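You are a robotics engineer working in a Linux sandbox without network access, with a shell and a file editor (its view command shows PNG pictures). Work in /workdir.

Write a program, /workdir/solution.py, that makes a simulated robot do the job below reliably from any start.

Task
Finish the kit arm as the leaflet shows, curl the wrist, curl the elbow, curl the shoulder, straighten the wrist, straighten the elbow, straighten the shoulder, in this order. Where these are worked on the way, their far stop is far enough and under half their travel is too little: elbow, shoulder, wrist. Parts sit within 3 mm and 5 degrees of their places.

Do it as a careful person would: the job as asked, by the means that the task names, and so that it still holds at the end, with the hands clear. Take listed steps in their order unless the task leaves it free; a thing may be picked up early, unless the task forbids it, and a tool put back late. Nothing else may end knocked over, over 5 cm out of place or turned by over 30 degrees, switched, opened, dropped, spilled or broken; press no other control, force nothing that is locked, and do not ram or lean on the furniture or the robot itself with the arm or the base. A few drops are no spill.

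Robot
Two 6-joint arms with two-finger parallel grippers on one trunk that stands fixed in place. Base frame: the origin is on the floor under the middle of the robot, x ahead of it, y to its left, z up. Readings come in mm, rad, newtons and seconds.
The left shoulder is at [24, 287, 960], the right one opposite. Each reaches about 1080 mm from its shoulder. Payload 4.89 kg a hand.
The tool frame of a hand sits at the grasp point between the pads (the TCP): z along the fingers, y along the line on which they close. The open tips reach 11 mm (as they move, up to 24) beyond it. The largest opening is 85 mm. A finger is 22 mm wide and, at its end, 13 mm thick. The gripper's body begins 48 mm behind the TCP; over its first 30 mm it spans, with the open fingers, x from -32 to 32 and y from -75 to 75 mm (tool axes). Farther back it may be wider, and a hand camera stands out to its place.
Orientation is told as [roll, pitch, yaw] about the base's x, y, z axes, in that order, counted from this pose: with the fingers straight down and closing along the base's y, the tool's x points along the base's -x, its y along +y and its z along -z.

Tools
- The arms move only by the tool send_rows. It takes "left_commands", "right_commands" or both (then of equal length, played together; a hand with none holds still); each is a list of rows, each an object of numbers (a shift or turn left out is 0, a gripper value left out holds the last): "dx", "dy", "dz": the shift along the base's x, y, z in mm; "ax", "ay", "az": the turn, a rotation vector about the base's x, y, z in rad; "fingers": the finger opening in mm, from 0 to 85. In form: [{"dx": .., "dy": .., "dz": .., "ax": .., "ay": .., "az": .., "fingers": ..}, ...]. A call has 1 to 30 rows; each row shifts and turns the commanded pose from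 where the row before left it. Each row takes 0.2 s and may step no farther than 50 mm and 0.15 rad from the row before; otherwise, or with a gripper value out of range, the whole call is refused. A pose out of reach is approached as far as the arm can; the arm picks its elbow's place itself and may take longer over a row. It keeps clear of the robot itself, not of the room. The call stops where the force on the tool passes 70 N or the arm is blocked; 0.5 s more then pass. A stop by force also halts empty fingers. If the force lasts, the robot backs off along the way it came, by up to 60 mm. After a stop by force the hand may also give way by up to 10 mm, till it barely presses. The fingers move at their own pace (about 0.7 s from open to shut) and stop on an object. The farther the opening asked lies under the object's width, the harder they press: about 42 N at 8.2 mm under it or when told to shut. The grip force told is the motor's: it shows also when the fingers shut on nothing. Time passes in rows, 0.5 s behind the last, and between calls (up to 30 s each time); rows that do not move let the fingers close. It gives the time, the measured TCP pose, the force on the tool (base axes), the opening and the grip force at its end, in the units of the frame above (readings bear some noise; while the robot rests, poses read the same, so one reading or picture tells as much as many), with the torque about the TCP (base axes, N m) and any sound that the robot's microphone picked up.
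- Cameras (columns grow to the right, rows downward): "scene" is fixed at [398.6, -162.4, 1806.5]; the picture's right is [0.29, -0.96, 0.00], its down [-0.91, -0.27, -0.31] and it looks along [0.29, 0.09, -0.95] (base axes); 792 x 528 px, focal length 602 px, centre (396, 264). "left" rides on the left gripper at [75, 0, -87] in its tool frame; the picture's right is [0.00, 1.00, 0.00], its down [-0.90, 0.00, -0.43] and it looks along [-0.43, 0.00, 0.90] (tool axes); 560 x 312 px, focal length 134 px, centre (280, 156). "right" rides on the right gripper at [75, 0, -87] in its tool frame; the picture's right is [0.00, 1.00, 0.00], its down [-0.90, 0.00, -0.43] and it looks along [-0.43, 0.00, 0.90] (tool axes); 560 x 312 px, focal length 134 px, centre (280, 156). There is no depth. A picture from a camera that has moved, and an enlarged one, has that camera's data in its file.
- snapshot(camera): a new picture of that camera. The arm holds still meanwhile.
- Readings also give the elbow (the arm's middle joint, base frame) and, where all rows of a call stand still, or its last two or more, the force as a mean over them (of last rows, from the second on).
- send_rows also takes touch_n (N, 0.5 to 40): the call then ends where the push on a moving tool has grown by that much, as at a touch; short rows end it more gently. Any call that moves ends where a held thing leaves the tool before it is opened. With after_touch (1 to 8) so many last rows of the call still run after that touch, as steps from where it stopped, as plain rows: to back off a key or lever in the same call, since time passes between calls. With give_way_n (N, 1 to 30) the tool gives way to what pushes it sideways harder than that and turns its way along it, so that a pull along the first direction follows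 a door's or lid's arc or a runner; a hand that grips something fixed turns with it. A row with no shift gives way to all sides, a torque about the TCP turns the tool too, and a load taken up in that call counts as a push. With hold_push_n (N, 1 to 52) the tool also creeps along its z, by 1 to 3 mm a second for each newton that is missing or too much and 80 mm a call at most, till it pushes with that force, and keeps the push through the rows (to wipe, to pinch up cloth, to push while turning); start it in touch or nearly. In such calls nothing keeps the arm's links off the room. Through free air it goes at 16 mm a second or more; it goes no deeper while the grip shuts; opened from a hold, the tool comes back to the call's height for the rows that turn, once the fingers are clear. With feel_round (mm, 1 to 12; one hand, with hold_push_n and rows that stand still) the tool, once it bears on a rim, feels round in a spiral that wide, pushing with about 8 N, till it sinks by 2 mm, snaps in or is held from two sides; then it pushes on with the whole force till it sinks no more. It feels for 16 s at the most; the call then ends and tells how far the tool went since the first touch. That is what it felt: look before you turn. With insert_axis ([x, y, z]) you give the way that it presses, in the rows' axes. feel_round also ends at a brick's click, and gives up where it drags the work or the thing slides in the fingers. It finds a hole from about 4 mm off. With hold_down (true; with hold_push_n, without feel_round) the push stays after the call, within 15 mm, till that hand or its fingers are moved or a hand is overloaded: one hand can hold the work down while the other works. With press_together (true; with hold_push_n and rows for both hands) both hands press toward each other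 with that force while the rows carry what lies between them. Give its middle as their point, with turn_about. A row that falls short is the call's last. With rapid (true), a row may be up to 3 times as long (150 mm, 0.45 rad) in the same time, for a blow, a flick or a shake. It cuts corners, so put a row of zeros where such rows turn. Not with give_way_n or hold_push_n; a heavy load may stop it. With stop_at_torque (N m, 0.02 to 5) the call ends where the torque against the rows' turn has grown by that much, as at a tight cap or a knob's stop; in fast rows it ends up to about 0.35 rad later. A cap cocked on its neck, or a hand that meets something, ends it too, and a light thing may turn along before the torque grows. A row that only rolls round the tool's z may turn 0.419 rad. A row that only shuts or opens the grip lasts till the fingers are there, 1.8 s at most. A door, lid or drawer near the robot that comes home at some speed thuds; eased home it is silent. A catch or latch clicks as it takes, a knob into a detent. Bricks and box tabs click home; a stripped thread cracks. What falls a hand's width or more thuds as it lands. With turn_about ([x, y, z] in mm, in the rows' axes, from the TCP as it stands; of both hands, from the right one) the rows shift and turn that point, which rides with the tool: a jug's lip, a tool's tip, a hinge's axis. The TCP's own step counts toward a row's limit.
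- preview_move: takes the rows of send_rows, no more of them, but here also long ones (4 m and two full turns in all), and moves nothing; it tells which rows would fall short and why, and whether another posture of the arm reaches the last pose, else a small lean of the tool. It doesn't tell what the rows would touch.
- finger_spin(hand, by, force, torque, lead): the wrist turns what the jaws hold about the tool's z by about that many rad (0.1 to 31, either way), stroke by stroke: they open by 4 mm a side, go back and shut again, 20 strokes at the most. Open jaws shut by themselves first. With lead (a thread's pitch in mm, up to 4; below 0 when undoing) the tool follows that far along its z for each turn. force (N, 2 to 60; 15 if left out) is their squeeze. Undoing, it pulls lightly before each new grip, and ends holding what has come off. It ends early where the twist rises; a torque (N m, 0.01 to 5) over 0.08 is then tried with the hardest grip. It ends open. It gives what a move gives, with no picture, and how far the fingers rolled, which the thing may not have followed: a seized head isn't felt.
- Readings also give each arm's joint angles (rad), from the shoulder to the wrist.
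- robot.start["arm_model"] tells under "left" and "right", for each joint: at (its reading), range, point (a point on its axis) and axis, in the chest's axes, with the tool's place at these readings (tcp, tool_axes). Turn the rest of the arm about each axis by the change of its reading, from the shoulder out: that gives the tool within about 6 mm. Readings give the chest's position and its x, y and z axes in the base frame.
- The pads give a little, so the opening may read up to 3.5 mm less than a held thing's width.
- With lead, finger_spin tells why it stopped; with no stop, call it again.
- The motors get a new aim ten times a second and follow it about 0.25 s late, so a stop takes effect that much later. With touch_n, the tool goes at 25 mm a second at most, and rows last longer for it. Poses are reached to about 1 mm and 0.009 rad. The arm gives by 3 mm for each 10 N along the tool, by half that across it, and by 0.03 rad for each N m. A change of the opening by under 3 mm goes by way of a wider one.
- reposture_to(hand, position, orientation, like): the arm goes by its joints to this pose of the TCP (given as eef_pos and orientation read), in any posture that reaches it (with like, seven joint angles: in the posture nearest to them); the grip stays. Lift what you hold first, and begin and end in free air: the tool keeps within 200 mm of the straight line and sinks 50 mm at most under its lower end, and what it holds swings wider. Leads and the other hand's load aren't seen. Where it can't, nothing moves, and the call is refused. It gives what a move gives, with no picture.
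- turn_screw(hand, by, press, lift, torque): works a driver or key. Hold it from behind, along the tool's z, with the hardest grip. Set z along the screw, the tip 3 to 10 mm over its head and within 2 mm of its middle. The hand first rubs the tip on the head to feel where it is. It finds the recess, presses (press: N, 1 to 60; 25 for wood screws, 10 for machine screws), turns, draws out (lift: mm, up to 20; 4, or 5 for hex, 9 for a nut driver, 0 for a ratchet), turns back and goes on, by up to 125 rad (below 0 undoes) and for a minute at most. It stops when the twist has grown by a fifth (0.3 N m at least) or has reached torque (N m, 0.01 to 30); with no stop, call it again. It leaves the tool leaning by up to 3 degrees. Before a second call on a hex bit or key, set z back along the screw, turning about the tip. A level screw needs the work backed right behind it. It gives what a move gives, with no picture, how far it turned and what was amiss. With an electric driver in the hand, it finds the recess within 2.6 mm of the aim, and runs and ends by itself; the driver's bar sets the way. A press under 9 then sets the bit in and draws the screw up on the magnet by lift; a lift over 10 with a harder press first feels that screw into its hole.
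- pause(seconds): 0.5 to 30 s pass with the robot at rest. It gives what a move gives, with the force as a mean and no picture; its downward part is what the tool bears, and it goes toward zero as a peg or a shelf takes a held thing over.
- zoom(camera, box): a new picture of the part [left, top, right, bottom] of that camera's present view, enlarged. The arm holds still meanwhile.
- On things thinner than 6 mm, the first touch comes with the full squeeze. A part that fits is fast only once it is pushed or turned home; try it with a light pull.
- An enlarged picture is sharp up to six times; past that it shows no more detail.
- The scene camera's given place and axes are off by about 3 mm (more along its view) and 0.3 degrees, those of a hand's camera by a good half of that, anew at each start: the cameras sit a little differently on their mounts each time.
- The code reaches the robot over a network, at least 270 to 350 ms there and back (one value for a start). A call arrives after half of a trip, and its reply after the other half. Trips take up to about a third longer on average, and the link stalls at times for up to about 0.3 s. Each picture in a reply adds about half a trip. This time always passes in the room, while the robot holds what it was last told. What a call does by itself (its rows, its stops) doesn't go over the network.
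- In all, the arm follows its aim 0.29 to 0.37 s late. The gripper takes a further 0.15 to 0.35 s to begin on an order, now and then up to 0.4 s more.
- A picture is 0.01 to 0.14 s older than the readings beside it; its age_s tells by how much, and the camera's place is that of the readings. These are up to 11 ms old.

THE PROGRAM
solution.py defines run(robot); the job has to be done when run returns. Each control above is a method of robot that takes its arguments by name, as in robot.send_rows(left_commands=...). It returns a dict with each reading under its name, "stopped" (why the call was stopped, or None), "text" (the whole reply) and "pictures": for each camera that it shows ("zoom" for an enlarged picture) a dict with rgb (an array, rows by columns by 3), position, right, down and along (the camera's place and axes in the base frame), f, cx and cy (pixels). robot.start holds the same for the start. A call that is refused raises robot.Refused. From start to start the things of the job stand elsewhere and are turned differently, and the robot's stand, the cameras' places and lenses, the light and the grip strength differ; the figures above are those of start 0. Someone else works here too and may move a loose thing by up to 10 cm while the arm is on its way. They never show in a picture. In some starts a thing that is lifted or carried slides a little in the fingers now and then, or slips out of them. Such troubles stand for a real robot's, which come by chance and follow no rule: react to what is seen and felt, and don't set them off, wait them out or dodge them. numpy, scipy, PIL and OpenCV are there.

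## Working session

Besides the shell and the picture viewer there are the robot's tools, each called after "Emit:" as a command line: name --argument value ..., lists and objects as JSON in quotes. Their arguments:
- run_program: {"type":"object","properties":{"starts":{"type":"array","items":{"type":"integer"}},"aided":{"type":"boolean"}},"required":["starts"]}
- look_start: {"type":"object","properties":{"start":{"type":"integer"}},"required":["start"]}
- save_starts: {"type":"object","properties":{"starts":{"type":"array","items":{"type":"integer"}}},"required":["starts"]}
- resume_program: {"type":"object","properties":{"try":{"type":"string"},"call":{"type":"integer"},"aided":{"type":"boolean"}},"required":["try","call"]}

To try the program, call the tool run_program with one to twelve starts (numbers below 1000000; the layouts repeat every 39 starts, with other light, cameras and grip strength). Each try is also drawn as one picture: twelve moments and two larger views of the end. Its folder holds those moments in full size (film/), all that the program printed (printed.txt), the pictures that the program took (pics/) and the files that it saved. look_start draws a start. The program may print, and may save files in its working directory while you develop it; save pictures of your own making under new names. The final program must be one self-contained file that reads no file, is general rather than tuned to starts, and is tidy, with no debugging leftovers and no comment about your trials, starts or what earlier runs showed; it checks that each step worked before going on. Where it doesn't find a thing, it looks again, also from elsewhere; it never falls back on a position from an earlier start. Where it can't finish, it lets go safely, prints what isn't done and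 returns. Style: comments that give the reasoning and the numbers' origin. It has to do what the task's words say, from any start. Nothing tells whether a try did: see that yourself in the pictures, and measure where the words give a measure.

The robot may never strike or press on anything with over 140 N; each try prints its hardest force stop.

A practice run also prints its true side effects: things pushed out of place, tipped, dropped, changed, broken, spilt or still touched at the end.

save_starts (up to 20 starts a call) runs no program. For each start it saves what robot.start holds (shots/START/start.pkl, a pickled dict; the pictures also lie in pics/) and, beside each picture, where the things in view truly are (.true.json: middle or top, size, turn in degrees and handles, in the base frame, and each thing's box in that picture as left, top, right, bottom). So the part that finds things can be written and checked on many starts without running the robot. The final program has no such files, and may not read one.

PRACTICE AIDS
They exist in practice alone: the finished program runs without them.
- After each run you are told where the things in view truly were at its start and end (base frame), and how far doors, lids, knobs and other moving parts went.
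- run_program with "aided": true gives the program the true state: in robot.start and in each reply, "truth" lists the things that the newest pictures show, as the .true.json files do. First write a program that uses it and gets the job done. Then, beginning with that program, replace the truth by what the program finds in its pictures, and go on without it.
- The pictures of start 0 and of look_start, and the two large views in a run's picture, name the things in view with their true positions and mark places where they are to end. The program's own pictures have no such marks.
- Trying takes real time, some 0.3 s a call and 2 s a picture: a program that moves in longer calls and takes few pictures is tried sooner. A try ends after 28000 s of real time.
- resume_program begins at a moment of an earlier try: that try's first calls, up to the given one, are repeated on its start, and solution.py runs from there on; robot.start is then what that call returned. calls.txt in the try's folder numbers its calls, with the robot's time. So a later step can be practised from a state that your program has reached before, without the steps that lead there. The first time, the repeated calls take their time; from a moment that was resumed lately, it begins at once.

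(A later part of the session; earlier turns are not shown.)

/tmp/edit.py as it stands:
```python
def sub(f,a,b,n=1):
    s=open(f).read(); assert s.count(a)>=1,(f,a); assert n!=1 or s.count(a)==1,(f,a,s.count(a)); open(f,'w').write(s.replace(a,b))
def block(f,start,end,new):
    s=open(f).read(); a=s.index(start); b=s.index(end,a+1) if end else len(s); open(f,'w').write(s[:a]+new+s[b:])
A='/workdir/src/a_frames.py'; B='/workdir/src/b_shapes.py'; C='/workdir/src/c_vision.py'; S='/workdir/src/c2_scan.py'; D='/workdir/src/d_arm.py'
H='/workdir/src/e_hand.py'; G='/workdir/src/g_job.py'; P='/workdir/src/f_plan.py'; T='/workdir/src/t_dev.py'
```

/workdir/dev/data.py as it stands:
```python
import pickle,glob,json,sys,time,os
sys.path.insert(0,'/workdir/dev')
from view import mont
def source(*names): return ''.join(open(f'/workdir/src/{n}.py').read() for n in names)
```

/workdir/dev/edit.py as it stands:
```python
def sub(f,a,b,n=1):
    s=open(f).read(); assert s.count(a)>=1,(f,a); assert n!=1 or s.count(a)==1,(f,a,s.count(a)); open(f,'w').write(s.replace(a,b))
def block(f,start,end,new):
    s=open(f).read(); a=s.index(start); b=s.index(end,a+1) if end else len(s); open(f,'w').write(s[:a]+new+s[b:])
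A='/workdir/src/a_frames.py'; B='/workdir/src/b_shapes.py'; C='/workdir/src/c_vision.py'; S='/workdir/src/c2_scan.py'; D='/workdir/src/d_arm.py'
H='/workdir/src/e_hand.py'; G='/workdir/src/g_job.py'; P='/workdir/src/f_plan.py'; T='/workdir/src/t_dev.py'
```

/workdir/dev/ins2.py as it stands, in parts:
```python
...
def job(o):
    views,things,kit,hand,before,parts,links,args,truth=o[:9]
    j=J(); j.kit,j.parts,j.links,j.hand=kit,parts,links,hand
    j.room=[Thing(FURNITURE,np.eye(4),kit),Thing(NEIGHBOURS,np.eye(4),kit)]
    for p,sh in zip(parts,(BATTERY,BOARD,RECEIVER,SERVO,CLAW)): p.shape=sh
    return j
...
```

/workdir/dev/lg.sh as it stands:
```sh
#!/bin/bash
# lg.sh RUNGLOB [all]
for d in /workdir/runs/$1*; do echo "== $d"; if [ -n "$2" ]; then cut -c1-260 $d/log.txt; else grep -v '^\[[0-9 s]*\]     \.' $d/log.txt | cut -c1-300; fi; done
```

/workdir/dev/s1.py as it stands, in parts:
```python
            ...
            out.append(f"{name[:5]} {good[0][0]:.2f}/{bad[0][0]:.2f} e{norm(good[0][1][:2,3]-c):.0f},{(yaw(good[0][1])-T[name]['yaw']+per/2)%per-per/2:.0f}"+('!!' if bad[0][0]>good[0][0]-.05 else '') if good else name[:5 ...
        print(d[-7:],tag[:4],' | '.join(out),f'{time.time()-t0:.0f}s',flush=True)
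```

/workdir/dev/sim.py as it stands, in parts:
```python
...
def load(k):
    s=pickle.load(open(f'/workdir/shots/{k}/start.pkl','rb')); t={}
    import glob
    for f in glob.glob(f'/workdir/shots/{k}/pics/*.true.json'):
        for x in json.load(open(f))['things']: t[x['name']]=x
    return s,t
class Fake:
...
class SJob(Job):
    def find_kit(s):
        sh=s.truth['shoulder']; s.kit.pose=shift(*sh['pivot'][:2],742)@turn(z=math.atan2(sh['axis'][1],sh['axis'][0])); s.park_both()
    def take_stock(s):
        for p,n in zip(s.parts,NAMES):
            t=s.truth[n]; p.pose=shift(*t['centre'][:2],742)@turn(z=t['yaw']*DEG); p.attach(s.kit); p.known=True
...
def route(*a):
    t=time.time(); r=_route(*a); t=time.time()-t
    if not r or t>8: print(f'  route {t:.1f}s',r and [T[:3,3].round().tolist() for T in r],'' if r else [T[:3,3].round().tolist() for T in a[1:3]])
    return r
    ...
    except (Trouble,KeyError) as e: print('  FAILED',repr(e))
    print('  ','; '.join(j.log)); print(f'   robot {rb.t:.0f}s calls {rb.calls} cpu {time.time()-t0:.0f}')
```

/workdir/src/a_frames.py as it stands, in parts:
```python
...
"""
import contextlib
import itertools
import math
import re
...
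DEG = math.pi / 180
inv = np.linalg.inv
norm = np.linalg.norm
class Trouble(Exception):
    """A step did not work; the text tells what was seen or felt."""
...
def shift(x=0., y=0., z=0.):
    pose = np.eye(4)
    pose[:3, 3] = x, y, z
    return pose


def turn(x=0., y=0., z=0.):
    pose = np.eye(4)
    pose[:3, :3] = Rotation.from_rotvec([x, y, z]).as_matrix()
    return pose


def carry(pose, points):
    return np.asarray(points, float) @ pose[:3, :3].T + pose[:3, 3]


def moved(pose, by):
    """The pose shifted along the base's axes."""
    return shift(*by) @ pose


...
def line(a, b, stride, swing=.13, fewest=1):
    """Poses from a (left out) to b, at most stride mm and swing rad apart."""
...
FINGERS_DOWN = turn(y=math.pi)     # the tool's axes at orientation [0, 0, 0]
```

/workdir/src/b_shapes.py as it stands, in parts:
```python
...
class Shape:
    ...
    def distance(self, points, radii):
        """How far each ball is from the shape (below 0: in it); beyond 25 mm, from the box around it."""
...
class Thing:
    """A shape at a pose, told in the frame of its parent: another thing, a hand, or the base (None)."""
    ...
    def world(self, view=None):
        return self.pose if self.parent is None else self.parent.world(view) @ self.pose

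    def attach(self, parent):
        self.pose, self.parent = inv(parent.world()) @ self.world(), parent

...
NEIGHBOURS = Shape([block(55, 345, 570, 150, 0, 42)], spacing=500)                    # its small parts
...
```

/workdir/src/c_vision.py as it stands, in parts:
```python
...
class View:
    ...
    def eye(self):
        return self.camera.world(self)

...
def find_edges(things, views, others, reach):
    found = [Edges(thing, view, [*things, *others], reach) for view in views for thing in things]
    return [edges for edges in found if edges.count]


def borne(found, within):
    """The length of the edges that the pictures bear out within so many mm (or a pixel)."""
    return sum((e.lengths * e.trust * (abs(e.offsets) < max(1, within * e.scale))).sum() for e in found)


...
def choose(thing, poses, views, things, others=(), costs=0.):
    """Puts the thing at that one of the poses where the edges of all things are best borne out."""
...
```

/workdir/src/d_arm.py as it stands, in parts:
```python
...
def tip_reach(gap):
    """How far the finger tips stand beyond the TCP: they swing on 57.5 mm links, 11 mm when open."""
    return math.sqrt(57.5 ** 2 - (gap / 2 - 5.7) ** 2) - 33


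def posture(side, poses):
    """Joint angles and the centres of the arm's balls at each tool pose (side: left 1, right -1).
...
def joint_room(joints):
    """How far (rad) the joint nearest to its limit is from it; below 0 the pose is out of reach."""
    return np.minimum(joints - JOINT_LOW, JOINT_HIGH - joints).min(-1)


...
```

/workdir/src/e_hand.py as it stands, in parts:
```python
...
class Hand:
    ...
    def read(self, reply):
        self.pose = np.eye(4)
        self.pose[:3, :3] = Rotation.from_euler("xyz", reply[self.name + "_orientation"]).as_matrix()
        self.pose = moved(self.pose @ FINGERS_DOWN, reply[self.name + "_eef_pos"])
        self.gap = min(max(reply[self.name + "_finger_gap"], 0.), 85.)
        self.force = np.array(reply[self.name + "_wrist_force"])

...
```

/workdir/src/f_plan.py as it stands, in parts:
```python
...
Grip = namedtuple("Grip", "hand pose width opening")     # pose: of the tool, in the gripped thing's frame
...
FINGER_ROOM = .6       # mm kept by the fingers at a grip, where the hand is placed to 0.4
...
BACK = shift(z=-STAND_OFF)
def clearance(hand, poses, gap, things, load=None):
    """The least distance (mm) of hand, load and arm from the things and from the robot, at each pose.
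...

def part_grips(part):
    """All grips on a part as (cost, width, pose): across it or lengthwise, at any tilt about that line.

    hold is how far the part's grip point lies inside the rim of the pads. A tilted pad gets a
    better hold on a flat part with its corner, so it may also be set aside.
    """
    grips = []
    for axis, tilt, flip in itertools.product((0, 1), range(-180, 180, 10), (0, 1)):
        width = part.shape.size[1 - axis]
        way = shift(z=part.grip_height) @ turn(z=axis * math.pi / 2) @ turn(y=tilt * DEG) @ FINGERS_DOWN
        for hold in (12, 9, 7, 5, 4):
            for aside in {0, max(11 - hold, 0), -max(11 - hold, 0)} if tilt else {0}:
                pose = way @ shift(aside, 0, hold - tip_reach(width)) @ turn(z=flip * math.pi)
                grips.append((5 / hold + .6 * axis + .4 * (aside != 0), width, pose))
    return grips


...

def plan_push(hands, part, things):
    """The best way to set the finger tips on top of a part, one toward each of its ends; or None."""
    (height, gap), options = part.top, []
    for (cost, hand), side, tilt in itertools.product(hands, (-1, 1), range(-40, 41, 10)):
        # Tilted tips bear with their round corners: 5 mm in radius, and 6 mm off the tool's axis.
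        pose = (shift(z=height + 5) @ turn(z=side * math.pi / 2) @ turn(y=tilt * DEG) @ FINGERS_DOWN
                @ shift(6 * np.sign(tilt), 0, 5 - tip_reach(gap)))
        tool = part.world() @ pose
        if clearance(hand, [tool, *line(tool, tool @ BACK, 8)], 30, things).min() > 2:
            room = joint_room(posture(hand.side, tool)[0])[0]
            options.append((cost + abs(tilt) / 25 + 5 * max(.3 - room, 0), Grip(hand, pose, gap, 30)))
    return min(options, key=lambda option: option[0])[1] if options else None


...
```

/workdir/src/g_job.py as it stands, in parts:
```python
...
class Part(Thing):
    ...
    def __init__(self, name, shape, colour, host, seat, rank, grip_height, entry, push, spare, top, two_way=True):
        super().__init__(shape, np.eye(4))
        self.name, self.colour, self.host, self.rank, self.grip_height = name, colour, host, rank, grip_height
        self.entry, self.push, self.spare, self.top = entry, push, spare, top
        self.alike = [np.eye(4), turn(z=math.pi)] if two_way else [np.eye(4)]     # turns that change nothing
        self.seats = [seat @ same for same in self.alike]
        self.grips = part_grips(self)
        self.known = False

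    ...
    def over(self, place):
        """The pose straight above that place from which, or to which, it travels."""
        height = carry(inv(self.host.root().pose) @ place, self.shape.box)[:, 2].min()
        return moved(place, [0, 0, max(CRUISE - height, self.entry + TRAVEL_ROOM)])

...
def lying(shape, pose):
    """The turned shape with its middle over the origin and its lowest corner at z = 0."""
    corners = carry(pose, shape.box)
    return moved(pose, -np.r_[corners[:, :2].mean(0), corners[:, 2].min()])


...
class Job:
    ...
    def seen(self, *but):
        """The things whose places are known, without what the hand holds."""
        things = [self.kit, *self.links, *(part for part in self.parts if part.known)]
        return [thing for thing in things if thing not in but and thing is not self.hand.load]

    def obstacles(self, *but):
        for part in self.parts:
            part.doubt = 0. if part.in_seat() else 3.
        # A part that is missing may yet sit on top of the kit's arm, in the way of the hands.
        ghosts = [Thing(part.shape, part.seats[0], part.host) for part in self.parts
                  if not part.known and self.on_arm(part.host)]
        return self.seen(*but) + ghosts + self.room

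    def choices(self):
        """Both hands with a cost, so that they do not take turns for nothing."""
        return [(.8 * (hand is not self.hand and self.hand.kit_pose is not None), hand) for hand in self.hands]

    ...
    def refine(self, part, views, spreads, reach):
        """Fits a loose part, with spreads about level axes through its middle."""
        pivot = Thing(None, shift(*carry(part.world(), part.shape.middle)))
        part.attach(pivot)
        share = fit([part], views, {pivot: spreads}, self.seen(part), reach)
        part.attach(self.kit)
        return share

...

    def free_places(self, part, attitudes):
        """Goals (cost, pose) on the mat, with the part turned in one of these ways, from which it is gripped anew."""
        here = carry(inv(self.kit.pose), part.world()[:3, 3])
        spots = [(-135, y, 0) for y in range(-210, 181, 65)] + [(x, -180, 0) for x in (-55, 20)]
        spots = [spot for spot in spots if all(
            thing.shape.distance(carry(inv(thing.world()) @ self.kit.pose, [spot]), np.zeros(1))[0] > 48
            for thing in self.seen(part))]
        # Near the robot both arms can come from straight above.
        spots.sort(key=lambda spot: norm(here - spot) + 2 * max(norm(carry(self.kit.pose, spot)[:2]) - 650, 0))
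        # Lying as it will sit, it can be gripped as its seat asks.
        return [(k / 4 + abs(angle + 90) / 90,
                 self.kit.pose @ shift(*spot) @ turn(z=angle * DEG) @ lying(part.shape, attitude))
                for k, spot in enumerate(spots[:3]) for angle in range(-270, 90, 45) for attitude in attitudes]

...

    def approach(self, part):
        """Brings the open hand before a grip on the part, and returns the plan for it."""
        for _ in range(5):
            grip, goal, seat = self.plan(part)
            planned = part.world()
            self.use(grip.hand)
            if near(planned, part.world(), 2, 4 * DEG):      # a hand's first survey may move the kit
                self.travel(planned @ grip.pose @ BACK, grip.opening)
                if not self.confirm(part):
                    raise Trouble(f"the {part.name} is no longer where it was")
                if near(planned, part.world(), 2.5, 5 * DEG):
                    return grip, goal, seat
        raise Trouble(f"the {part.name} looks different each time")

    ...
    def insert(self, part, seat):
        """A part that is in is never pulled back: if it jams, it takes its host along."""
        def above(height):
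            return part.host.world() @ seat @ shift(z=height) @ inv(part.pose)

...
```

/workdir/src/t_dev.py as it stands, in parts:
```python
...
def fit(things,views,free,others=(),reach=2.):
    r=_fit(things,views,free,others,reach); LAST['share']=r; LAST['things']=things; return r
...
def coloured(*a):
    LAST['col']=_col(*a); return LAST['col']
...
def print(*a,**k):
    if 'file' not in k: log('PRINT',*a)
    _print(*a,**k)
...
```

```bash
cd /workdir && cat > dev/ins3.py <<'E'
ARGS=__import__('sys').argv[1:]; __name__='x'
exec(open('/workdir/dev/ins2.py').read())
def feats(j,part,views,others):
    out=[]
    for v in views:
        f=find_edges([part],[v],others,.4)
        if not f: out.append((0,0,0,0,0)); continue
        e=f[0]; ok=abs(e.offsets)<max(1,.3*e.scale)
        out.append((e.lengths.sum(),borne(f,.3),(e.lengths*ok*(e.trust>.2)).sum(),coloured(part,v),borne(f,.15)))
    return out
fs=sorted(glob.glob('/tmp/ins/*.pkl')); fs=[f for f in fs if pickle.load(open(f,'rb'))[0][3]<40]+[f for f in fs if pickle.load(open(f,'rb'))[0][3]>=40][::2]
os.makedirs('/tmp/ins3',exist_ok=True)
for f in fs[int(ARGS[0])::2]:
    r,g=pickle.load(open(f,'rb')); o=load(r[0]); j=job(o); part,place=o[7][:2]; part.known=False; views=o[0]; others=j.seen(part); t0=time.time()
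    eyes=[v.eye() for v in views]
    for v,e in zip(views,eyes): v.camera=Thing(None,e)
    seat=part.host.world()@part.seats[0]
    if norm(carry(seat,part.shape.middle)-carry(j.kit.pose,place))<30: g.append((0,-1,0,0,seat))
    res=[]
    for vi,ri,n,score,pose in g:
        if n>1: continue
        for v,e in zip(views,eyes): v.camera.pose=e
        part.pose,part.parent=pose,None
        s1=j.refine(part,[views[vi]],(3,3,3,6,6,6),3); pose=part.world()
        part.parent,sight=None,eyes[vi][:3,3]-carry(pose,part.shape.middle)
        choose(part,[moved(pose,up*sight/sight[2]) for up in range(-3,25,3)],views,[part],others)
        pivot=Thing(None,shift(*carry(part.world(),part.shape.middle))); part.attach(pivot)
        share=fit([part],views,{pivot:(3,3,3,8,8,6),views[1-vi].camera:(.7,.7,0,0,0,0)},others,3)
        res.append(dict(vi=vi,ri=ri,n=n,score=score,s1=s1,share=share,pose=part.world(),f=feats(j,part,views,others),eyes=[v.eye() for v in views]))
    pickle.dump((r,res),open(f.replace('/ins/','/ins3/'),'wb'))
    print(r[0][14:-12],f'{time.time()-t0:.0f}',flush=True)
E
export OMP_NUM_THREADS=1 OPENBLAS_NUM_THREADS=1; nohup python dev/ins3.py 0 > /tmp/i30.txt 2>&1 & 
cd /workdir; export OMP_NUM_THREADS=1 OPENBLAS_NUM_THREADS=1; nohup python dev/ins3.py 1 > /tmp/i31.txt 2>&1 &
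sleep 60; cat /tmp/i30.txt /tmp/i31.txt; cat /workdir/dev/sim.py
```

```text
017_start0/snap_445 25
017_start10/snap_086 13
017_start12/snap_040 12
017_start0/snap_507 25
017_start11/snap_182 25
"""offline planner test: perfect robot, vision replaced by truth"""
import pickle,sys,json,time,warnings
warnings.simplefilter('ignore')
sys.path.insert(0,'/workdir/dev')
from data import source
exec(source('a_frames','b_shapes','c_vision','c2_scan','d_arm','e_hand','f_plan','g_job'))
NAMES=['green battery pack','black servo board','red receiver stick','purple claw servo','white claw']
def load(k):
    s=pickle.load(open(f'/workdir/shots/{k}/start.pkl','rb')); t={}
    import glob
    for f in glob.glob(f'/workdir/shots/{k}/pics/*.true.json'):
        for x in json.load(open(f))['things']: t[x['name']]=x
    return s,t
class Fake:
    class Refused(Exception): pass
    def __init__(s,start):
        s.start=start; s.r=dict(start); s.t=0; s.calls=0; s.job=None; s.minroom=9
    def send_rows(s,left_commands=None,right_commands=None,**o):
        n='left' if left_commands else 'right'; rows=left_commands or right_commands
        assert len(rows)<=30
        R=Rotation.from_euler('xyz',s.r[n+'_orientation']); p=np.array(s.r[n+'_eef_pos'],float); r=dict(s.r); qs=[]
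        for w in rows:
            d=np.array([w['dx'],w['dy'],w['dz']]); a=np.array([w['ax'],w['ay'],w['az']])
            assert norm(d)<=50 and norm(a)<=.15,(d,a)
            p=p+d; R=Rotation.from_rotvec(a)*R
            T=np.eye(4); T[:3,:3]=R.as_matrix(); T=moved(T@FINGERS_DOWN,p); qs.append(posture(1 if n=='left' else -1,T)[0][0])
            if 'fingers' in w: r[n+'_finger_gap']=max(w['fingers'],s.job.width)
            s.t+=max(.2,norm(d)/25 if 'touch_n' in o else 0)
        qs=np.array(qs)
        if joint_room(qs).min()<-.05: print('  !! joint limit',[f.name for f in __import__('traceback').extract_stack()][-7:-1],joint_room(qs).round(2),joint_room(qs).min(),qs[joint_room(qs).argmin()].round(2))
        if len(qs)>1 and abs(np.diff(qs,axis=0)).max()>.45: print('  !! joint jump',abs(np.diff(qs,axis=0)).max(0).round(2))
        s.t+=1; s.calls+=1
        r[n+'_eef_pos']=p; r[n+'_orientation']=R.as_euler('xyz'); r['stopped']=None; r['text']=''; s.r=r; return r
class SJob(Job):
    def find_kit(s):
        sh=s.truth['shoulder']; s.kit.pose=shift(*sh['pivot'][:2],742)@turn(z=math.atan2(sh['axis'][1],sh['axis'][0])); s.park_both()
    def take_stock(s):
        for p,n in zip(s.parts,NAMES):
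            t=s.truth[n]; p.pose=shift(*t['centre'][:2],742)@turn(z=t['yaw']*DEG); p.attach(s.kit); p.known=True
    def survey(s):
        for distance, heading in (300, 0), (190, 70 * DEG), (190, -70 * DEG):
            s.stand_before([-10, 85, 10], distance, heading, hands=[s.hand])
        s.hand.kit_pose=s.kit.pose
    def confirm(s,p): return True
    def measure_load(s,*a): pass
    def lower_in(s,part,seat):
        s.hand.go(seat@shift(z=max(0,-part.spare))@inv(part.pose)); s.robot.catches=max(s.robot.catches,part.rank); return True
    def check_seat(s,part,cam):
        part.pose, part.parent = nearest(part.seats, inv(part.host.world()) @ part.world()), part.host; part.known=True; return True
    def measure_arm(s):
        riders = [thing for thing in s.seen() if thing.rides_on(s.links[0])]
        points = np.vstack([thing.corners() for thing in riders])
        middle = carry(inv(s.kit.pose), (points.min(0) + points.max(0)) / 2)
        s.stand_before(middle, 300, lean=45 * DEG)
    def plan(s,part):
        r=Job.plan(s,part); g=r[0]; s.width=g.width
        tl=[round(math.degrees(math.acos(np.clip(-(T@g.pose)[2,2],-1,1)))) for T in (part.world(),r[1])]
        hold=(inv(g.pose)@shift(z=part.grip_height))[:3,3]
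        e=f"{part.name}:{g.hand.name[0]} w{g.width:.0f} t{tl} h{tip_reach(g.width)-hold[2]:.0f}/{hold[0]:.0f}{' REGRIP' if r[2] is None else ''}"
        if e not in s.log[-1:]: s.log.append(e)
        return r
    def set_down(s,part,goal):
        s.travel(part.over(goal)@inv(part.pose)); s.hand.go(goal@inv(part.pose)); s.let_go()
_route=route
def route(*a):
    t=time.time(); r=_route(*a); t=time.time()-t
    if not r or t>8: print(f'  route {t:.1f}s',r and [T[:3,3].round().tolist() for T in r],'' if r else [T[:3,3].round().tolist() for T in a[1:3]])
    return r
_pb=plan_bend
def plan_bend(hands,link,goal,things):
    r=_pb(hands,link,goal,things)
    if r: JOB.width=r[0].width
    if r: JOB.log.append(f"{link.name[:2]}:{r[0].hand.name[0]} w{r[0].width:.0f} {r[1]/DEG:.0f}")
    return r
if __name__=='__main__':
  for k in eval(sys.argv[1]):
    st,t=load(k); rb=Fake(st); JOB=j=SJob(rb); rb.job=j; j.truth=t; j.log=[]; j.width=0; t0=time.time()
    print('==',k,t['shoulder']['pivot'],t['shoulder']['axis'])
    try: j.work()
    except (Trouble,KeyError) as e: print('  FAILED',repr(e))
    print('  ','; '.join(j.log)); print(f'   robot {rb.t:.0f}s calls {rb.calls} cpu {time.time()-t0:.0f}')
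```

```bash
cd /workdir && cp -r src /tmp/src_019 && cat > /tmp/e1.py <<'E'
import sys; sys.path.insert(0,'/workdir/dev')
from edit import *
block(P,'def part_grips(part):','def plan_push','''def pad_poses(point, closing, width, tilts, holds):
    """Poses of the tool whose pads close along an axis (0, 1, 2) of a part, at each tilt about that axis.

    A hold is how far the point lies inside the end of the pads, and how far aside from their middle.
    """
    way = shift(*point) @ (turn(z=math.pi / 2), np.eye(4), turn(x=math.pi / 2))[closing]
    return [(5 / depth + .4 * (aside != 0),
             way @ turn(y=tilt * DEG) @ FINGERS_DOWN @ shift(aside, 0, depth - tip_reach(width)) @ turn(z=flip))
            for tilt, (depth, aside), flip in itertools.product(tilts, holds, (0, math.pi)) if tilt or not aside]


def firm_grips(part):
    """The grips with which a part can be pressed home, as (width, costs, poses): across it, or lengthwise.

    A tilted pad gets a better hold on a flat part with its corner, so it may also be set aside.
    """
    holds = {(depth, side * max(11 - depth, 0)) for depth in (12, 9, 7, 5, 4) for side in (-1, 0, 1)}
    groups = []
    for closing, extra in (1, 0), (0, .6):
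        width = part.shape.size[closing]
        costs, poses = zip(*pad_poses((0, 0, part.grip_height), closing, width, range(-180, 180, 10), sorted(holds)))
        groups.append((width, np.add(costs, extra), np.array(poses)))
    return groups


def any_grips(shape):
    """The grips with which a part can be moved: on any two opposite faces, also toward their rims."""
    corners, groups = np.vstack(shape.solids), []
    for closing, width in enumerate(shape.size):
        faces = [corners[abs(corners[:, closing] - end[closing]) < 1] for end in (shape.low, shape.high)]
        if all(map(len, faces)):                     # pins are no face
            low, high = np.max([face.min(0) for face in faces], 0), np.min([face.max(0) for face in faces], 0)
            reach = np.minimum((high - low) / 2, 4 + (high - low) / 4)      # but not too far from the weight
            offsets = itertools.product(*({0, size, -size} if size > 3 else {0} for size in reach))
            costs, poses = zip(*((cost + norm(offset) / 12 + width / 60, pose) for offset in offsets for cost, pose in pad_poses(
                (low + high) / 2 + offset, closing, width, range(-180, 180, 10), [(9, 0), (4, 0)])))
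            groups.append((width, np.array(costs), np.array(poses)))
    return groups


def plan_transfer(hands, part, grips, goals, things, slack, steepest):
    """The best of the grips that takes the part to one of the goals (cost, pose), with that goal; or None.

    hands holds (cost, hand). The fingers open by slack mm more than the part's width.
    """
    here, options = part.world(), []
    close_by = [thing for thing in things if thing.shape is not NEIGHBOURS]

    def strain(hand, tools, gaps):
        """A cost for each pose's tilt and for joints near their ends; inf where the hand can't be."""
        tilts = np.arccos(-tools[:, 2, 2].clip(-1, 1))
        room = np.min([joint_room(posture(hand.side, moved(tools, [0, 0, up]))[0]) for up in (0, 30)], 0)
        # The pads have to close about level, or one of them would meet the table first.
        able = (tilts < steepest) & (abs(tools[:, 2, 1]) < .45) & (room > 0)
        for gap in gaps:
            able[able] = clearance(hand, tools[able], gap, close_by) > FINGER_ROOM
        return np.where(able, tilts + 4 * (.3 - room).clip(0), np.inf)

    for (hand_cost, hand), (width, costs, poses) in itertools.product(hands, grips):
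        gaps = width, min(width + slack, 85)
        costs = costs + hand_cost + strain(hand, here @ poses, gaps)
        costs, poses = costs[costs < np.inf], poses[costs < np.inf]
        for goal_cost, goal in goals:
            options += [(cost, Grip(hand, pose, *gaps), goal) for cost, pose
                        in zip(costs + goal_cost + strain(hand, goal @ poses, gaps), poses) if cost < np.inf]

    def can_leave(grip, place):
        pose = place @ grip.pose
        return all(clearance(grip.hand, line(pose, end, 8), gap, close_by).min() > FINGER_ROOM
                   for gap, end in ((grip.opening, pose @ BACK), (grip.width, part.over(place) @ grip.pose)))

    options = (option[1:] for option in sorted(options, key=lambda option: option[0])[:1500])
    options = ((grip, goal) for grip, goal in options if can_leave(grip, here) and can_leave(grip, goal))
    for grip, goal in itertools.islice(options, 12):
        ends = part.over(here) @ grip.pose, part.over(goal) @ grip.pose
        if route(grip.hand, *ends, [grip.width], things, carry(inv(grip.pose), part.shape.box)):
            return grip, goal
    return None


''')
sub(G,"        self.grips = part_grips(self)\n","")
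block(G,'    def free_places(self','    def approach(self','''    def free_places(self, part, attitudes, drop=0.):
        """Goals (cost, pose) on the mat, or drop mm over it, with the part turned in one of these ways."""
        here = carry(inv(self.kit.pose), part.world()[:3, 3])
        spots = [(-135, y, drop) for y in range(-210, 181, 65)] + [(x, -180, drop) for x in (-55, 20)]
        spots = [spot for spot in spots if all(
            thing.shape.distance(carry(inv(thing.world()) @ self.kit.pose, [spot]), np.zeros(1))[0] > 48
            for thing in self.seen(part))]
        # Near the robot both arms can come from straight above.
        spots.sort(key=lambda spot: norm(here - spot) + 2 * max(norm(carry(self.kit.pose, spot)[:2]) - 650, 0))
        # Lying as it will sit, it can be gripped as its seat asks.
        return [(k / 4 + abs(angle + 90) / 90,
                 self.kit.pose @ shift(*spot) @ turn(z=angle * DEG) @ lying(part.shape, attitude))
                for k, spot in enumerate(spots[:3]) for angle in range(-270, 90, 45) for attitude in attitudes]

    def way_stations(self, part):
        """Lists of goals on the mat from which the part is better gripped than where it lies, the best first."""
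        here = part.world()
        yield self.free_places(part, [np.eye(4)])
        if here[2, 2] < .9:
            # No grip turns it by more than 150 degrees, but leant by less than this it tips upright by itself.
            tipping = np.diag(np.arctan2(part.shape.size[1::-1], part.shape.size[2]))
            for share in .4, .85:
                yield self.free_places(part, [turn(*side * share * lean) for lean in tipping for side in (-1, 1)], 3)
        yield self.free_places(part, [here], 1)

    def plan(self, part):
        """A grip and where it takes the part: to its seat (told too) or else to a better place on the mat.

        A part that has toppled is first set upright, since a slanting grip on its corner bears little pressing.
        """
        hands, things = self.choices(), self.obstacles(part)
        seats = [(0, part.host.world() @ seat @ shift(z=-part.spare)) for seat in part.seats]
        for slack in (12, 7) if part.world()[2, 2] > .9 else ():
            if plan := plan_transfer(hands, part, firm_grips(part), seats, things, slack, 62 * DEG):
                return (*plan, next(seat for seat, (_, goal) in zip(part.seats, seats) if goal is plan[1]))
        for goals, slack in itertools.product(self.way_stations(part), (12, 7)):
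            if plan := plan_transfer(hands, part, any_grips(part.shape), goals, things, slack, 76 * DEG):
                return (*plan, None)
        part.known = False                           # perhaps it was measured wrongly
        raise Trouble(f"there is no way to grip the {part.name}")

''')
sub(P,'def firm_grips(part):','@functools.cache\ndef firm_grips(part):'); sub(P,'def any_grips(','@functools.cache\ndef any_grips(')
sub(A,'import contextlib\n','import contextlib\nimport functools\n')
E
python /tmp/e1.py; cat > dev/mc.py <<'E'
import sys
ARGS=sys.argv[1:]; __name__='x'
exec(open('/workdir/dev/sim.py').read())
rng=np.random.default_rng(int(ARGS[0])); N=int(ARGS[1]); ONLY=eval(ARGS[2]) if len(ARGS)>2 else None
ATT={'up':np.eye(4),'down':turn(x=math.pi),'side':turn(x=math.pi/2),'end':turn(y=math.pi/2)}
CASES={0:['up','down','down'],1:['up','down','down'],2:['down','side','down'],3:['side','side','end'],4:['side','side','end','up']}
for n in range(N):
    k=int(rng.integers(20)); i=int(rng.integers(5)); att=rng.choice(CASES[i])
    st,t=load(k); rb=Fake(st); JOB=j=SJob(rb); rb.job=j; j.truth=t; j.log=[]; j.width=0
    j.find_kit(); j.take_stock()
    for h in j.hands: h.kit_pose=j.kit.pose
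    for p in j.parts[:i]: p.pose,p.parent=p.seats[0],p.host
    j.robot.catches=max(0,i-1); p=j.parts[i]; a=p.pose[:2,3]; b=(inv(j.kit.pose)@p.host.world()@p.seats[0])[:2,3]
    while True:
        xy=a+(b-a)*rng.uniform()+rng.normal(0,10 if i<3 else 70,2); z=6.5*(abs(xy[0])<75 and -65<xy[1]<155)
        p.pose=shift(*xy,z)@turn(z=rng.uniform(0,6.3))@lying(p.shape,ATT[att])
        c=p.corners()+[0,0,.3]
        if -205<xy[0]<130 and xy[1]<265 and all(o.shape.distance(carry(inv(o.world()),c),np.zeros(64)).min()>0 for o in j.seen(p)): break
    if ONLY and n not in ONLY: continue
    t0=time.time(); res=[]; p0=p.pose; yaw=round(math.degrees(math.atan2(p.pose[1,0],p.pose[0,0])))
    for step in range(5):
        try: g,goal,seat=Job.plan(j,p)
        except Trouble: res.append('NONE'); pickle.dump((k,i,p.pose),open(f'/tmp/none_{ARGS[0]}_{n}.pkl','wb')); break
        tl=[round(math.degrees(math.acos(np.clip(-(T@g.pose)[2,2],-1,1)))) for T in (p.world(),goal)]
        lean=round(math.degrees(math.acos(np.clip(goal[2,2],-1,1))))
        res.append(f"{g.hand.name[0]}{g.width:.0f}{tl}>{'SEAT' if seat is not None else lean}".replace(' ',''))
        if seat is not None: break
        p.pose=inv(j.kit.pose)@goal; j.hand=g.hand
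        if lean<85:
            ax=np.cross(p.pose[:3,2],[0,0,1]); R=turn(*ax/(norm(ax)+1e-9)*lean*DEG)@p.pose
            p.pose=shift(*carry(p.pose,p.shape.middle)[:2])@turn(z=math.atan2(R[1,0],R[0,0]))
    print(n,f'L{k}',p.name,att,xy.round(),z,yaw,'=>',' '.join(res),f'{time.time()-t0:.0f}s',flush=True)
E
export OMP_NUM_THREADS=1 OPENBLAS_NUM_THREADS=1; timeout 560 python dev/mc.py 1 25; wc -l /tmp/i3?.txt
```

```text
0 L9 receiver down [-144. -134.] 0.0 153 => l16[0,0]>180 l16[0,0]>180 l16[0,0]>180 l16[0,0]>180 l16[0,0]>180 19s
1 L19 servo board down [-109.  191.] 0.0 175 => l60[10,10]>180 l46[0,0]>180 l46[0,0]>180 l46[0,0]>180 l46[0,0]>180 29s
2 L2 claw end [116.  14.] 0.0 14 => NONE 9s
3 L19 claw servo side [  18. -115.] 0.0 -52 => r23[30,60]>0 r12[0,0]>SEAT 3s
4 L4 receiver down [-143.  213.] 0.0 -76 => l16[0,0]>180 l16[0,0]>180 l16[0,0]>180 l16[0,0]>180 l16[0,0]>180 20s
5 L5 claw side [-115.  -89.] 0.0 -58 => l34[30,60]>0 l19[0,0]>SEAT 4s
6 L19 servo board down [-124.  219.] 0.0 -62 => l46[20,20]>180 l60[10,10]>180 l46[10,10]>180 l60[10,10]>180 l46[10,10]>180 22s
7 L4 receiver down [-73. 143.] 6.5 76 => l36[0,0]>180 l16[0,0]>180 l16[0,0]>180 l16[0,0]>180 l16[0,0]>180 21s
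8 L17 claw side [ 70. -37.] 6.5 2 => NONE 7s
9 L1 claw servo side [-123. -133.] 0.0 -108 => l23[30,60]>0 l12[0,0]>SEAT 2s
10 L15 battery up [-115.   26.] 0.0 107 => l37[0,0]>SEAT 1s
11 L7 claw servo end [  -9. -218.] 0.0 142 => l12[30,60]>0 l12[0,0]>SEAT 4s
12 L18 servo board up [-105.  150.] 0.0 -110 => l60[0,0]>SEAT 0s
13 L16 claw servo side [ -11. -110.] 0.0 -85 => r23[60,30]>0 r12[10,10]>SEAT 3s
14 L7 battery up [-187.   56.] 0.0 -154 => l68[10,10]>SEAT 1s
15 L8 receiver down [ -5. -97.] 0.0 163 => l36[0,0]>180 l16[0,0]>180 l16[0,0]>180 l16[0,0]>180 l36[0,0]>180 20s
16 L19 claw side [ -41. -191.] 0.0 -21 => r34[30,60]>0 r19[0,0]>SEAT 3s
17 L19 claw side [  -2. -266.] 0.0 -144 => r34[30,60]>0 r19[0,0]>SEAT 3s
18 L0 servo board down [-82. 205.] 0.0 -125 => l60[20,20]>180 r46[0,0]>180 r46[0,0]>180 r46[0,0]>180 r46[0,0]>180 22s
19 L5 battery down [ -61. -193.] 0.0 56 => l37[0,0]>180 l37[60,57]>63 l37[10,10]>SEAT 18s
20 L5 servo board up [-94. 199.] 0.0 167 => l46[0,0]>SEAT 1s
21 L0 claw up [-161.   63.] 0.0 122 => l19[30,30]>SEAT 1s
22 L19 battery up [-148.   64.] 0.0 12 => l37[0,0]>SEAT 1s
23 L7 claw servo end [-137. -195.] 0.0 -12 => l12[20,70]>0 l12[0,0]>SEAT 3s
24 L8 claw servo end [-168.   24.] 0.0 -180 => l12[30,60]>0 l12[0,0]>SEAT 3s
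 16 /tmp/i30.txt
 16 /tmp/i31.txt
 32 total
```

```bash
cd /workdir && cat > /tmp/e2.py <<'E'
import sys; sys.path.insert(0,'/workdir/dev')
from edit import *
block(G,'    def way_stations(self','    def plan(self','''    def way_stations(self, part):
        """Lists of goals on the mat from which the part is better gripped than where it lies, the best first.

        The table lets the hand swing through some 110 degrees. So a part that is upside down is only leant
        so far over that it tips upright by itself. If it is let go just over the mat, the hand gets further.
        """
        here = part.world()
        yield self.free_places(part, [np.eye(4)])
        if here[2, 2] < .9:
            yield self.free_places(part, [np.eye(4)], 5)
        for lean, drop in ((55, 5), (65, 5), (65, 18), (78, 5)) if here[2, 2] < -.4 else ():
            yield self.free_places(part, [turn(*axis * lean * DEG) for axis in np.r_[np.eye(2), -np.eye(2)]], drop)
        yield self.free_places(part, [here], 1)

''')
E
python /tmp/e2.py; export OMP_NUM_THREADS=1 OPENBLAS_NUM_THREADS=1; timeout 570 python dev/mc.py 1 60 | grep -v ' up .*=> [^ ]*SEAT'; wc -l /tmp/i3?.txt
```

```text
0 L9 receiver down [-144. -134.] 0.0 153 => l16[0,0]>180 l16[0,0]>180 l16[0,0]>180 l16[0,0]>180 l16[0,0]>180 37s
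1 L19 servo board down [-109.  191.] 0.0 175 => l60[10,10]>180 r46[30,72]>78 l46[0,0]>SEAT 13s
2 L2 claw end [116.  14.] 0.0 14 => NONE 5s
3 L19 claw servo side [  18. -115.] 0.0 -52 => r23[30,60]>0 r12[0,0]>SEAT 2s
4 L4 receiver down [-143.  213.] 0.0 -76 => l16[0,0]>180 l16[0,0]>180 l16[0,0]>180 l16[0,0]>180 l16[0,0]>180 35s
5 L5 claw side [-115.  -89.] 0.0 -58 => l34[30,60]>0 l19[0,0]>SEAT 3s
6 L19 servo board down [-124.  219.] 0.0 -62 => l46[20,20]>180 l60[10,10]>180 r46[30,72]>78 l46[0,0]>SEAT 21s
7 L4 receiver down [-73. 143.] 6.5 76 => l36[50,75]>55 l36[10,10]>SEAT 2s
8 L17 claw side [ 70. -37.] 6.5 2 => NONE 4s
9 L1 claw servo side [-123. -133.] 0.0 -108 => l23[30,60]>0 l12[0,0]>SEAT 2s
11 L7 claw servo end [  -9. -218.] 0.0 142 => l12[30,60]>0 l12[0,0]>SEAT 3s
13 L16 claw servo side [ -11. -110.] 0.0 -85 => r23[60,30]>0 r12[10,10]>SEAT 3s
15 L8 receiver down [ -5. -97.] 0.0 163 => l36[0,0]>180 l16[0,0]>180 l16[0,0]>180 l16[0,0]>180 l36[0,0]>180 36s
16 L19 claw side [ -41. -191.] 0.0 -21 => r34[30,60]>0 r19[0,0]>SEAT 4s
17 L19 claw side [  -2. -266.] 0.0 -144 => r34[30,60]>0 r19[0,0]>SEAT 3s
18 L0 servo board down [-82. 205.] 0.0 -125 => l60[20,20]>180 l60[30,72]>78 r46[0,0]>SEAT 13s
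19 L5 battery down [ -61. -193.] 0.0 56 => l68[60,55]>65 l37[10,10]>SEAT 9s
23 L7 claw servo end [-137. -195.] 0.0 -12 => l12[20,70]>0 l12[0,0]>SEAT 3s
24 L8 claw servo end [-168.   24.] 0.0 -180 => l12[30,60]>0 l12[0,0]>SEAT 3s
25 L18 servo board down [-117.  171.] 0.0 50 => l46[0,0]>180 l60[30,72]>78 l46[0,0]>SEAT 15s
26 L13 claw side [-184. -136.] 0.0 -152 => l34[50,40]>0 l19[10,10]>SEAT 5s
27 L0 servo board down [-72. 199.] 0.0 -91 => l46[10,10]>180 r46[30,72]>78 r46[0,0]>SEAT 15s
28 L16 battery down [-115.  -93.] 0.0 173 => l68[50,75]>55 l68[20,20]>SEAT 6s
29 L16 receiver side [-110.  -21.] 0.0 -31 => l36[60,30]>0 l16[0,0]>SEAT 2s
30 L5 receiver down [-119.   90.] 0.0 -98 => l16[0,0]>180 l16[0,0]>180 l16[0,0]>180 l16[0,0]>180 l16[0,0]>180 37s
31 L6 receiver down [-124. -124.] 0.0 150 => l16[0,0]>180 l16[0,0]>180 l16[0,0]>180 l16[0,0]>180 l16[0,0]>180 39s
32 L10 claw servo side [  44. -140.] 0.0 171 => r32[0,0]>90 r23[0,0]>90 r23[60,30]>0 r12[0,0]>SEAT 10s
33 L6 servo board down [-74. 189.] 0.0 -159 => l60[0,0]>180 l60[30,72]>78 l46[0,0]>SEAT 13s
34 L15 receiver side [-49. 199.] 0.0 130 => l36[20,20]>90 l36[0,0]>90 l36[50,40]>0 l16[0,0]>SEAT 7s
35 L2 receiver side [-116.    0.] 0.0 95 => l36[0,0]>90 l36[40,50]>0 l16[0,0]>SEAT 4s
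36 L18 claw servo end [103.  19.] 0.0 -69 => NONE 3s
38 L12 servo board down [-109.  172.] 0.0 -157 => l60[10,10]>180 r46[0,0]>180 r46[0,0]>180 r46[0,0]>180 r46[0,0]>180 41s
40 L5 claw servo side [-117. -222.] 0.0 130 => l23[30,60]>0 l12[0,0]>SEAT 3s
41 L1 claw servo side [-174.   -4.] 0.0 116 => r23[20,70]>0 r12[10,10]>SEAT 2s
42 L16 claw servo side [-101.  -43.] 0.0 175 => l32[0,0]>90 l23[50,40]>0 r12[10,10]>SEAT 5s
43 L10 receiver side [-112.  -37.] 0.0 149 => l36[10,10]>90 l36[0,0]>90 l36[50,40]>0 l16[0,0]>SEAT 6s
44 L17 claw servo side [-113.  -68.] 0.0 118 => l23[0,0]>90 r23[60,30]>0 r12[0,0]>SEAT 6s
45 L6 claw servo end [-96. -46.] 0.0 -62 => l12[40,50]>0 r12[0,0]>SEAT 2s
48 L3 claw end [ -22. -179.] 0.0 179 => l19[50,40]>0 l19[0,0]>SEAT 4s
50 L17 receiver down [   3. -109.] 0.0 -72 => r16[0,0]>180 r16[0,0]>180 r16[0,0]>180 r16[0,0]>180 r16[0,0]>180 33s
52 L17 claw servo side [ -97. -142.] 0.0 59 => r23[40,50]>0 r12[0,0]>SEAT 2s
53 L4 receiver down [-123.  157.] 0.0 48 => l16[0,0]>180 l16[0,0]>180 l16[0,0]>180 l16[0,0]>180 l16[0,0]>180 35s
54 L6 receiver down [-49.  36.] 6.5 -125 => NONE 6s
56 L13 claw servo end [ -70. -255.] 0.0 133 => l12[40,50]>0 l12[0,0]>SEAT 2s
57 L17 claw side [ -24. -170.] 0.0 -46 => r34[30,60]>0 r19[0,0]>SEAT 3s
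59 L9 receiver down [-109. -135.] 0.0 120 => r36[0,0]>180 r16[0,0]>180 r16[0,0]>180 r16[0,0]>180 r16[0,0]>180 34s
  36 /tmp/i30.txt
  35 /tmp/i31.txt
  71 total
```

```bash
cd /workdir && cat > /tmp/e3.py <<'E'
import sys; sys.path.insert(0,'/workdir/dev')
from edit import *
block(P,'def pad_poses(','def plan_transfer','''def grips_at(points, closing, width, depths):
    """Grips (width, costs, poses of the tool) that close along an axis (0, 1, 2) of a part, at any tilt about it.

    Each takes one of the points (cost, place) between the pads, one of the depths inside their rim.
    A tilted pad gets a better hold on a flat part with its corner, so it may also be set aside.
    """
    across = (turn(z=math.pi / 2), np.eye(4), turn(x=math.pi / 2))[closing]
    holds = [(5 / depth + .4 * (aside != 0), across @ turn(y=tilt * DEG) @ FINGERS_DOWN
              @ shift(aside, 0, depth - tip_reach(width)) @ turn(z=flip))
             for tilt, depth, flip in itertools.product(range(-180, 180, 10), depths, (0, math.pi))
             for aside in ((0, 11 - depth, depth - 11) if depth < 11 and tilt % 90 else (0,))]
    grips = [(cost + more, moved(pose, point)) for cost, point in points for more, pose in holds]
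    return width, *map(np.array, zip(*grips))


@functools.cache
def firm_grips(part):
    """The grips with which a part can be pressed home: across it, or else lengthwise."""
    return [grips_at([(cost, (0, 0, part.grip_height))], closing, part.shape.size[closing], (12, 9, 7, 5, 4))
            for closing, cost in ((1, 0), (0, .6))]


@functools.cache
def any_grips(shape):
    """The grips with which a part can be moved: on any two opposite faces, also toward their rims."""
    corners, grips = np.vstack(shape.solids), []
    for closing, width in enumerate(shape.size):
        faces = [corners[abs(corners[:, closing] - end[closing]) < 1] for end in (shape.low, shape.high)]
        if all(map(len, faces)):                     # pins are no face
            low, high = np.max([face.min(0) for face in faces], 0), np.min([face.max(0) for face in faces], 0)
            reach = np.minimum((high - low) / 2, 4 + (high - low) / 4)      # but not too far from the weight
            offsets = itertools.product(*((0, size, -size) if size > 3 else (0,) for size in reach))
            points = [(norm(offset) / 12 + width / 60, (low + high) / 2 + offset) for offset in offsets]
            grips.append(grips_at(points, closing, width, (9, 4)))
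    return grips


''')
E
python /tmp/e3.py; export OMP_NUM_THREADS=1 OPENBLAS_NUM_THREADS=1; timeout 570 python dev/mc.py 1 60 "[0,1,2,4,6,8,15,18,25,30,31,36,38,50,53,54,59,32,34]"; wc -l /tmp/i3?.txt
```

```text
0 L9 receiver down [-144. -134.] 0.0 153 => l16[0,0]>180 l16[50,52]>78 l16[0,0]>SEAT 26s
1 L19 servo board down [-109.  191.] 0.0 175 => l60[40,62]>78 l60[10,10]>SEAT 10s
2 L2 claw end [116.  14.] 0.0 14 => NONE 11s
4 L4 receiver down [-143.  213.] 0.0 -76 => l36[70,55]>55 l36[10,10]>SEAT 3s
6 L19 servo board down [-124.  219.] 0.0 -62 => l46[20,20]>180 l60[10,10]>180 r46[30,72]>78 l46[0,0]>SEAT 33s
8 L17 claw side [ 70. -37.] 6.5 2 => NONE 12s
15 L8 receiver down [ -5. -97.] 0.0 163 => l36[0,0]>180 l36[40,62]>78 l16[0,0]>SEAT 22s
18 L0 servo board down [-82. 205.] 0.0 -125 => l46[50,75]>55 r46[0,0]>SEAT 3s
25 L18 servo board down [-117.  171.] 0.0 50 => l60[60,65]>55 l46[0,0]>SEAT 4s
30 L5 receiver down [-119.   90.] 0.0 -98 => l36[70,55]>55 l16[0,0]>SEAT 4s
31 L6 receiver down [-124. -124.] 0.0 150 => l16[0,0]>180 l16[60,65]>55 l16[0,0]>SEAT 15s
32 L10 claw servo side [  44. -140.] 0.0 171 => r32[0,0]>90 r23[0,0]>90 r23[60,30]>0 r12[0,0]>SEAT 21s
34 L15 receiver side [-49. 199.] 0.0 130 => l36[20,20]>90 l36[0,0]>90 l36[40,50]>0 l16[0,0]>SEAT 10s
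36 L18 claw servo end [103.  19.] 0.0 -69 => NONE 8s
38 L12 servo board down [-109.  172.] 0.0 -157 => r46[40,75]>65 l46[0,0]>SEAT 10s
50 L17 receiver down [   3. -109.] 0.0 -72 => r16[0,0]>180 r16[50,65]>65 r16[0,0]>SEAT 17s
53 L4 receiver down [-123.  157.] 0.0 48 => l16[0,0]>180 l16[50,75]>55 l36[10,10]>SEAT 12s
54 L6 receiver down [-49.  36.] 6.5 -125 => l36[20,20]>180 l36[60,65]>55 l16[0,0]>SEAT 17s
59 L9 receiver down [-109. -135.] 0.0 120 => r36[0,0]>180 r36[60,55]>65 r36[10,10]>SEAT 20s
  46 /tmp/i30.txt
  46 /tmp/i31.txt
  92 total
```

```bash
cd /workdir && dev/lg.sh 019_start41 all | sed -n '/^\[37[5-9] /,/^\[40[5-9] /p' | cut -c1-200 | head -40;  dev/lg.sh 019_start41 | grep -A4 '^\[131 ' | cut -c1-250; wc -l /tmp/i3?.txt
```

```text
[375 1047s]     . l 3   [644.1, -6.2, 1067.8] F [0.2, -0.2, -0.1] T [0.04, 0.02, 0.01] gap 18.7 30.8  
[376 1049s]     . l 3   [643.1, -5.5, 1065.1] F [0.0, 0.6, -0.9] T [0.02, 0.01, -0.02] gap 18.7 31.3  
[377 1050s]     . l 3   [643.8, -5.9, 1061.5] F [-0.2, 0.4, -0.2] T [0.02, 0.01, 0.02] gap 18.7 30.5  
[378 1052s]     . l 3   [643.7, -5.8, 1060.0] F [-0.9, 0.9, 2.3] T [0.04, 0.02, 0.01] gap 18.7 30.8  
[379 1053s]     . l 3   [643.4, -5.2, 1055.1] F [0.0, 1.5, 0.3] T [0.07, -0.01, 0.01] gap 18.7 30.8  
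[380 1055s]     . l 3   [643.4, -4.5, 1053.8] F [-1.3, 1.1, 2.0] T [0.02, -0.03, 0.0] gap 18.7 30.6  heard: snap
[380 1055s] lower_in claw ->  True at -0.1 -0.2 0.5 | -0.1 0.1 -0.1 catches 4  cpu 0
[381 1057s]     . l 3  31.2 [643.0, -5.7, 1052.7] F [0.6, 0.1, -0.3] T [0.02, -0.01, 0.02] gap 31.1 0.1  
[382 1058s]     . l 4   [650.1, 1.0, 1107.1] F [0.2, -0.6, 0.5] T [0.0, 0.0, -0.01] gap 31.1 0.1  
[383 1058s] check_seat claw left ->  True at 0.0 0.0 0.0 | 0.0 0.0 0.0 err [ 0.  -1.1 -0.7] yaw 0.2 tilt 1/0 ev 0.56 share 0.62 ov103-103 cpu 1
[384 1066s]     . l 21  85.0 [731.1, 71.0, 886.3] F [-0.2, 0.1, 0.0] T [-0.01, -0.01, 0.02] gap 85.2 0.0  
[385 1066s] check_seat battery left ->  True at -0.2 0.6 0.7 | 1.5 -0.2 0.3 err [0.7 0.5 1. ] yaw 0.5 tilt 1/0 ev 0.69 share 0.75 ov104-104 cpu 0
[386 1066s] check_seat servo board left ->  True at 0.0 0.0 0.0 | 0.0 0.0 0.0 err [ 0.6  0.1 -0.3] yaw -0.7 tilt 0/0 ev 0.59 share 0.66 ov105-105 cpu 1
[387 1066s] check_seat receiver left ->  True at 0.0 0.0 0.0 | 0.0 0.0 0.0 err [ 1.4 -0.3 -0.5] yaw 0.4 tilt 0/0 ev 0.66 share 0.72 ov106-106 cpu 1
[388 1073s]     . l 11  85.0 [544.0, 105.3, 1067.8] F [0.3, -0.2, 0.0] T [-0.01, 0.02, -0.03] gap 85.2 0.0  
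[390 1073s] measure_arm ->  angles 0.1/0.1 0.3/0.1 0.3/0.3 share 0.66 ov107-108 cpu 3
[391 1073s] check_seat claw left ->  True at 0.0 0.0 0.0 | 0.0 0.0 0.0 err [ 3.8 -2.4 -0.7] yaw 0.5 tilt 0/0 ev 0.29 share 0.32 ov109-109 cpu 0
[391 1073s] check_parts ->  True  cpu 7
[391 1073s]   bend plan wrist left w30 to 50 z=[ 0.98  0.   -0.17]
[392 1081s]     . l 6  45.8 [600.5, 47.6, 1009.2] F [-0.1, 0.2, -0.1] T [0.0, -0.02, 0.01] gap 46.7 0.1  
[393 1084s]     . l 10 {'touch_n': 5}  [634.3, 13.8, 1000.2] F [-1.1, -2.6, -0.9] T [0.01, -0.01, -0.01] gap 46.9 1.4 stopped in row 10 (left hand): the force on the tool changed by as much as was ask
[393 1084s] swing wrist -> FAIL Trouble("the left hand was stopped: stopped in row 10 (left hand): the force on the tool changed by as much as was asked; the commanded pose now lies on the row's line,
[393 1084s] PRINT the left hand was stopped: stopped in row 10 (left hand): the force on the tool changed by as much as was asked; the commanded pose now lies on the row's line, as far along as the to
[394 1088s]     . l 4 {'touch_n': 15}  [596.4, 53.6, 1010.6] F [-0.3, 0.4, 0.0] T [-0.02, 0.01, 0.0] gap 46.1 0.0  
[394 1088s] free_hand ->    cpu 0
[395 1090s]     . l 6  85.0 [537.3, 98.7, 1071.0] F [-0.4, -0.3, 0.5] T [0.0, -0.01, 0.02] gap 84.8 0.2  
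[397 1090s] measure_arm ->  angles -0.1/-0.0 -0.2/-0.0 4.1/-0.0 share 0.66 ov110-111 cpu 2
[397 1090s]   bend plan wrist left w30 to 50 z=[ 0.98  0.   -0.17]
[398 1096s]     . l 6  45.8 [593.7, 40.7, 1010.5] F [-0.1, -0.5, 0.9] T [0.01, -0.02, 0.0] gap 46.4 0.1  
[399 1099s]     . l 10 {'touch_n': 5}  [632.1, 4.2, 999.7] F [0.8, -1.3, -0.4] T [-0.01, -0.04, -0.01] gap 46.4 0.1  
[400 1100s]     . l 1   [632.9, 3.1, 999.9] F [-0.2, 0.6, 0.1] T [0.01, -0.02, -0.01] gap 46.4 0.1  
[401 1102s]     . l 1   [631.7, 3.6, 1001.1] F [-0.2, 0.0, 0.7] T [0.01, 0.02, 0.05] gap 46.4 0.0  
[402 1103s]     . l 1   [631.8, 3.5, 1001.0] F [-0.4, -0.5, 0.1] T [-0.01, 0.0, -0.02] gap 46.4 0.0  
[403 1105s]     . l 3  24.8 [632.6, 3.2, 1000.8] F [-0.8, 0.3, -0.3] T [0.02, 0.04, -0.12] gap 30.4 24.4  
[404 1109s]     . l 15 {'touch_n': 18}  [620.7, -8.8, 992.9] F [-2.5, -1.2, 5.0] T [-0.31, 0.0, -0.01] gap 30.1 18.6  
[405 1112s]     . l 3  45.8 [620.6, -8.9, 992.9] F [-0.6, -0.1, 1.4] T [-0.02, 0.01, -0.02] gap 45.3 0.1  
[131 260s] inspect receiver ->  True err [-0.1  0.9  0.6] yaw -0.0 tilt 2/0 col 0.25 share 0.34 ov37-38 cpu 8
[131 260s] locate receiver ->  err [-0.1  0.9  0.6] yaw -0.0 tilt 2/0 share 0.34 ov31-38 cpu 14
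[131 260s] plan receiver ->  left w16/28 t[2, 0] h5.0/-0  cpu 0
[133 271s]   search receiver 2.2s [(0.11, 519, 71, 751, 1.0), (0.09, 518, 72, 751, 1.0), (0.07, 511, 63, 751, 1.0), (0.07, 511, 70, 751, 1.0)] true [465.0, 21.0, 750.0]
[133 271s] confirm receiver ->  False err [45.9 47.9  0.6] yaw -1.0 tilt 2/0 share 0.00 ov39-39 cpu 1
[133 271s] PRINT the receiver is no longer where it was
[133 271s] free_hand ->    cpu 0
  47 /tmp/i30.txt
  47 /tmp/i31.txt
  94 total
```

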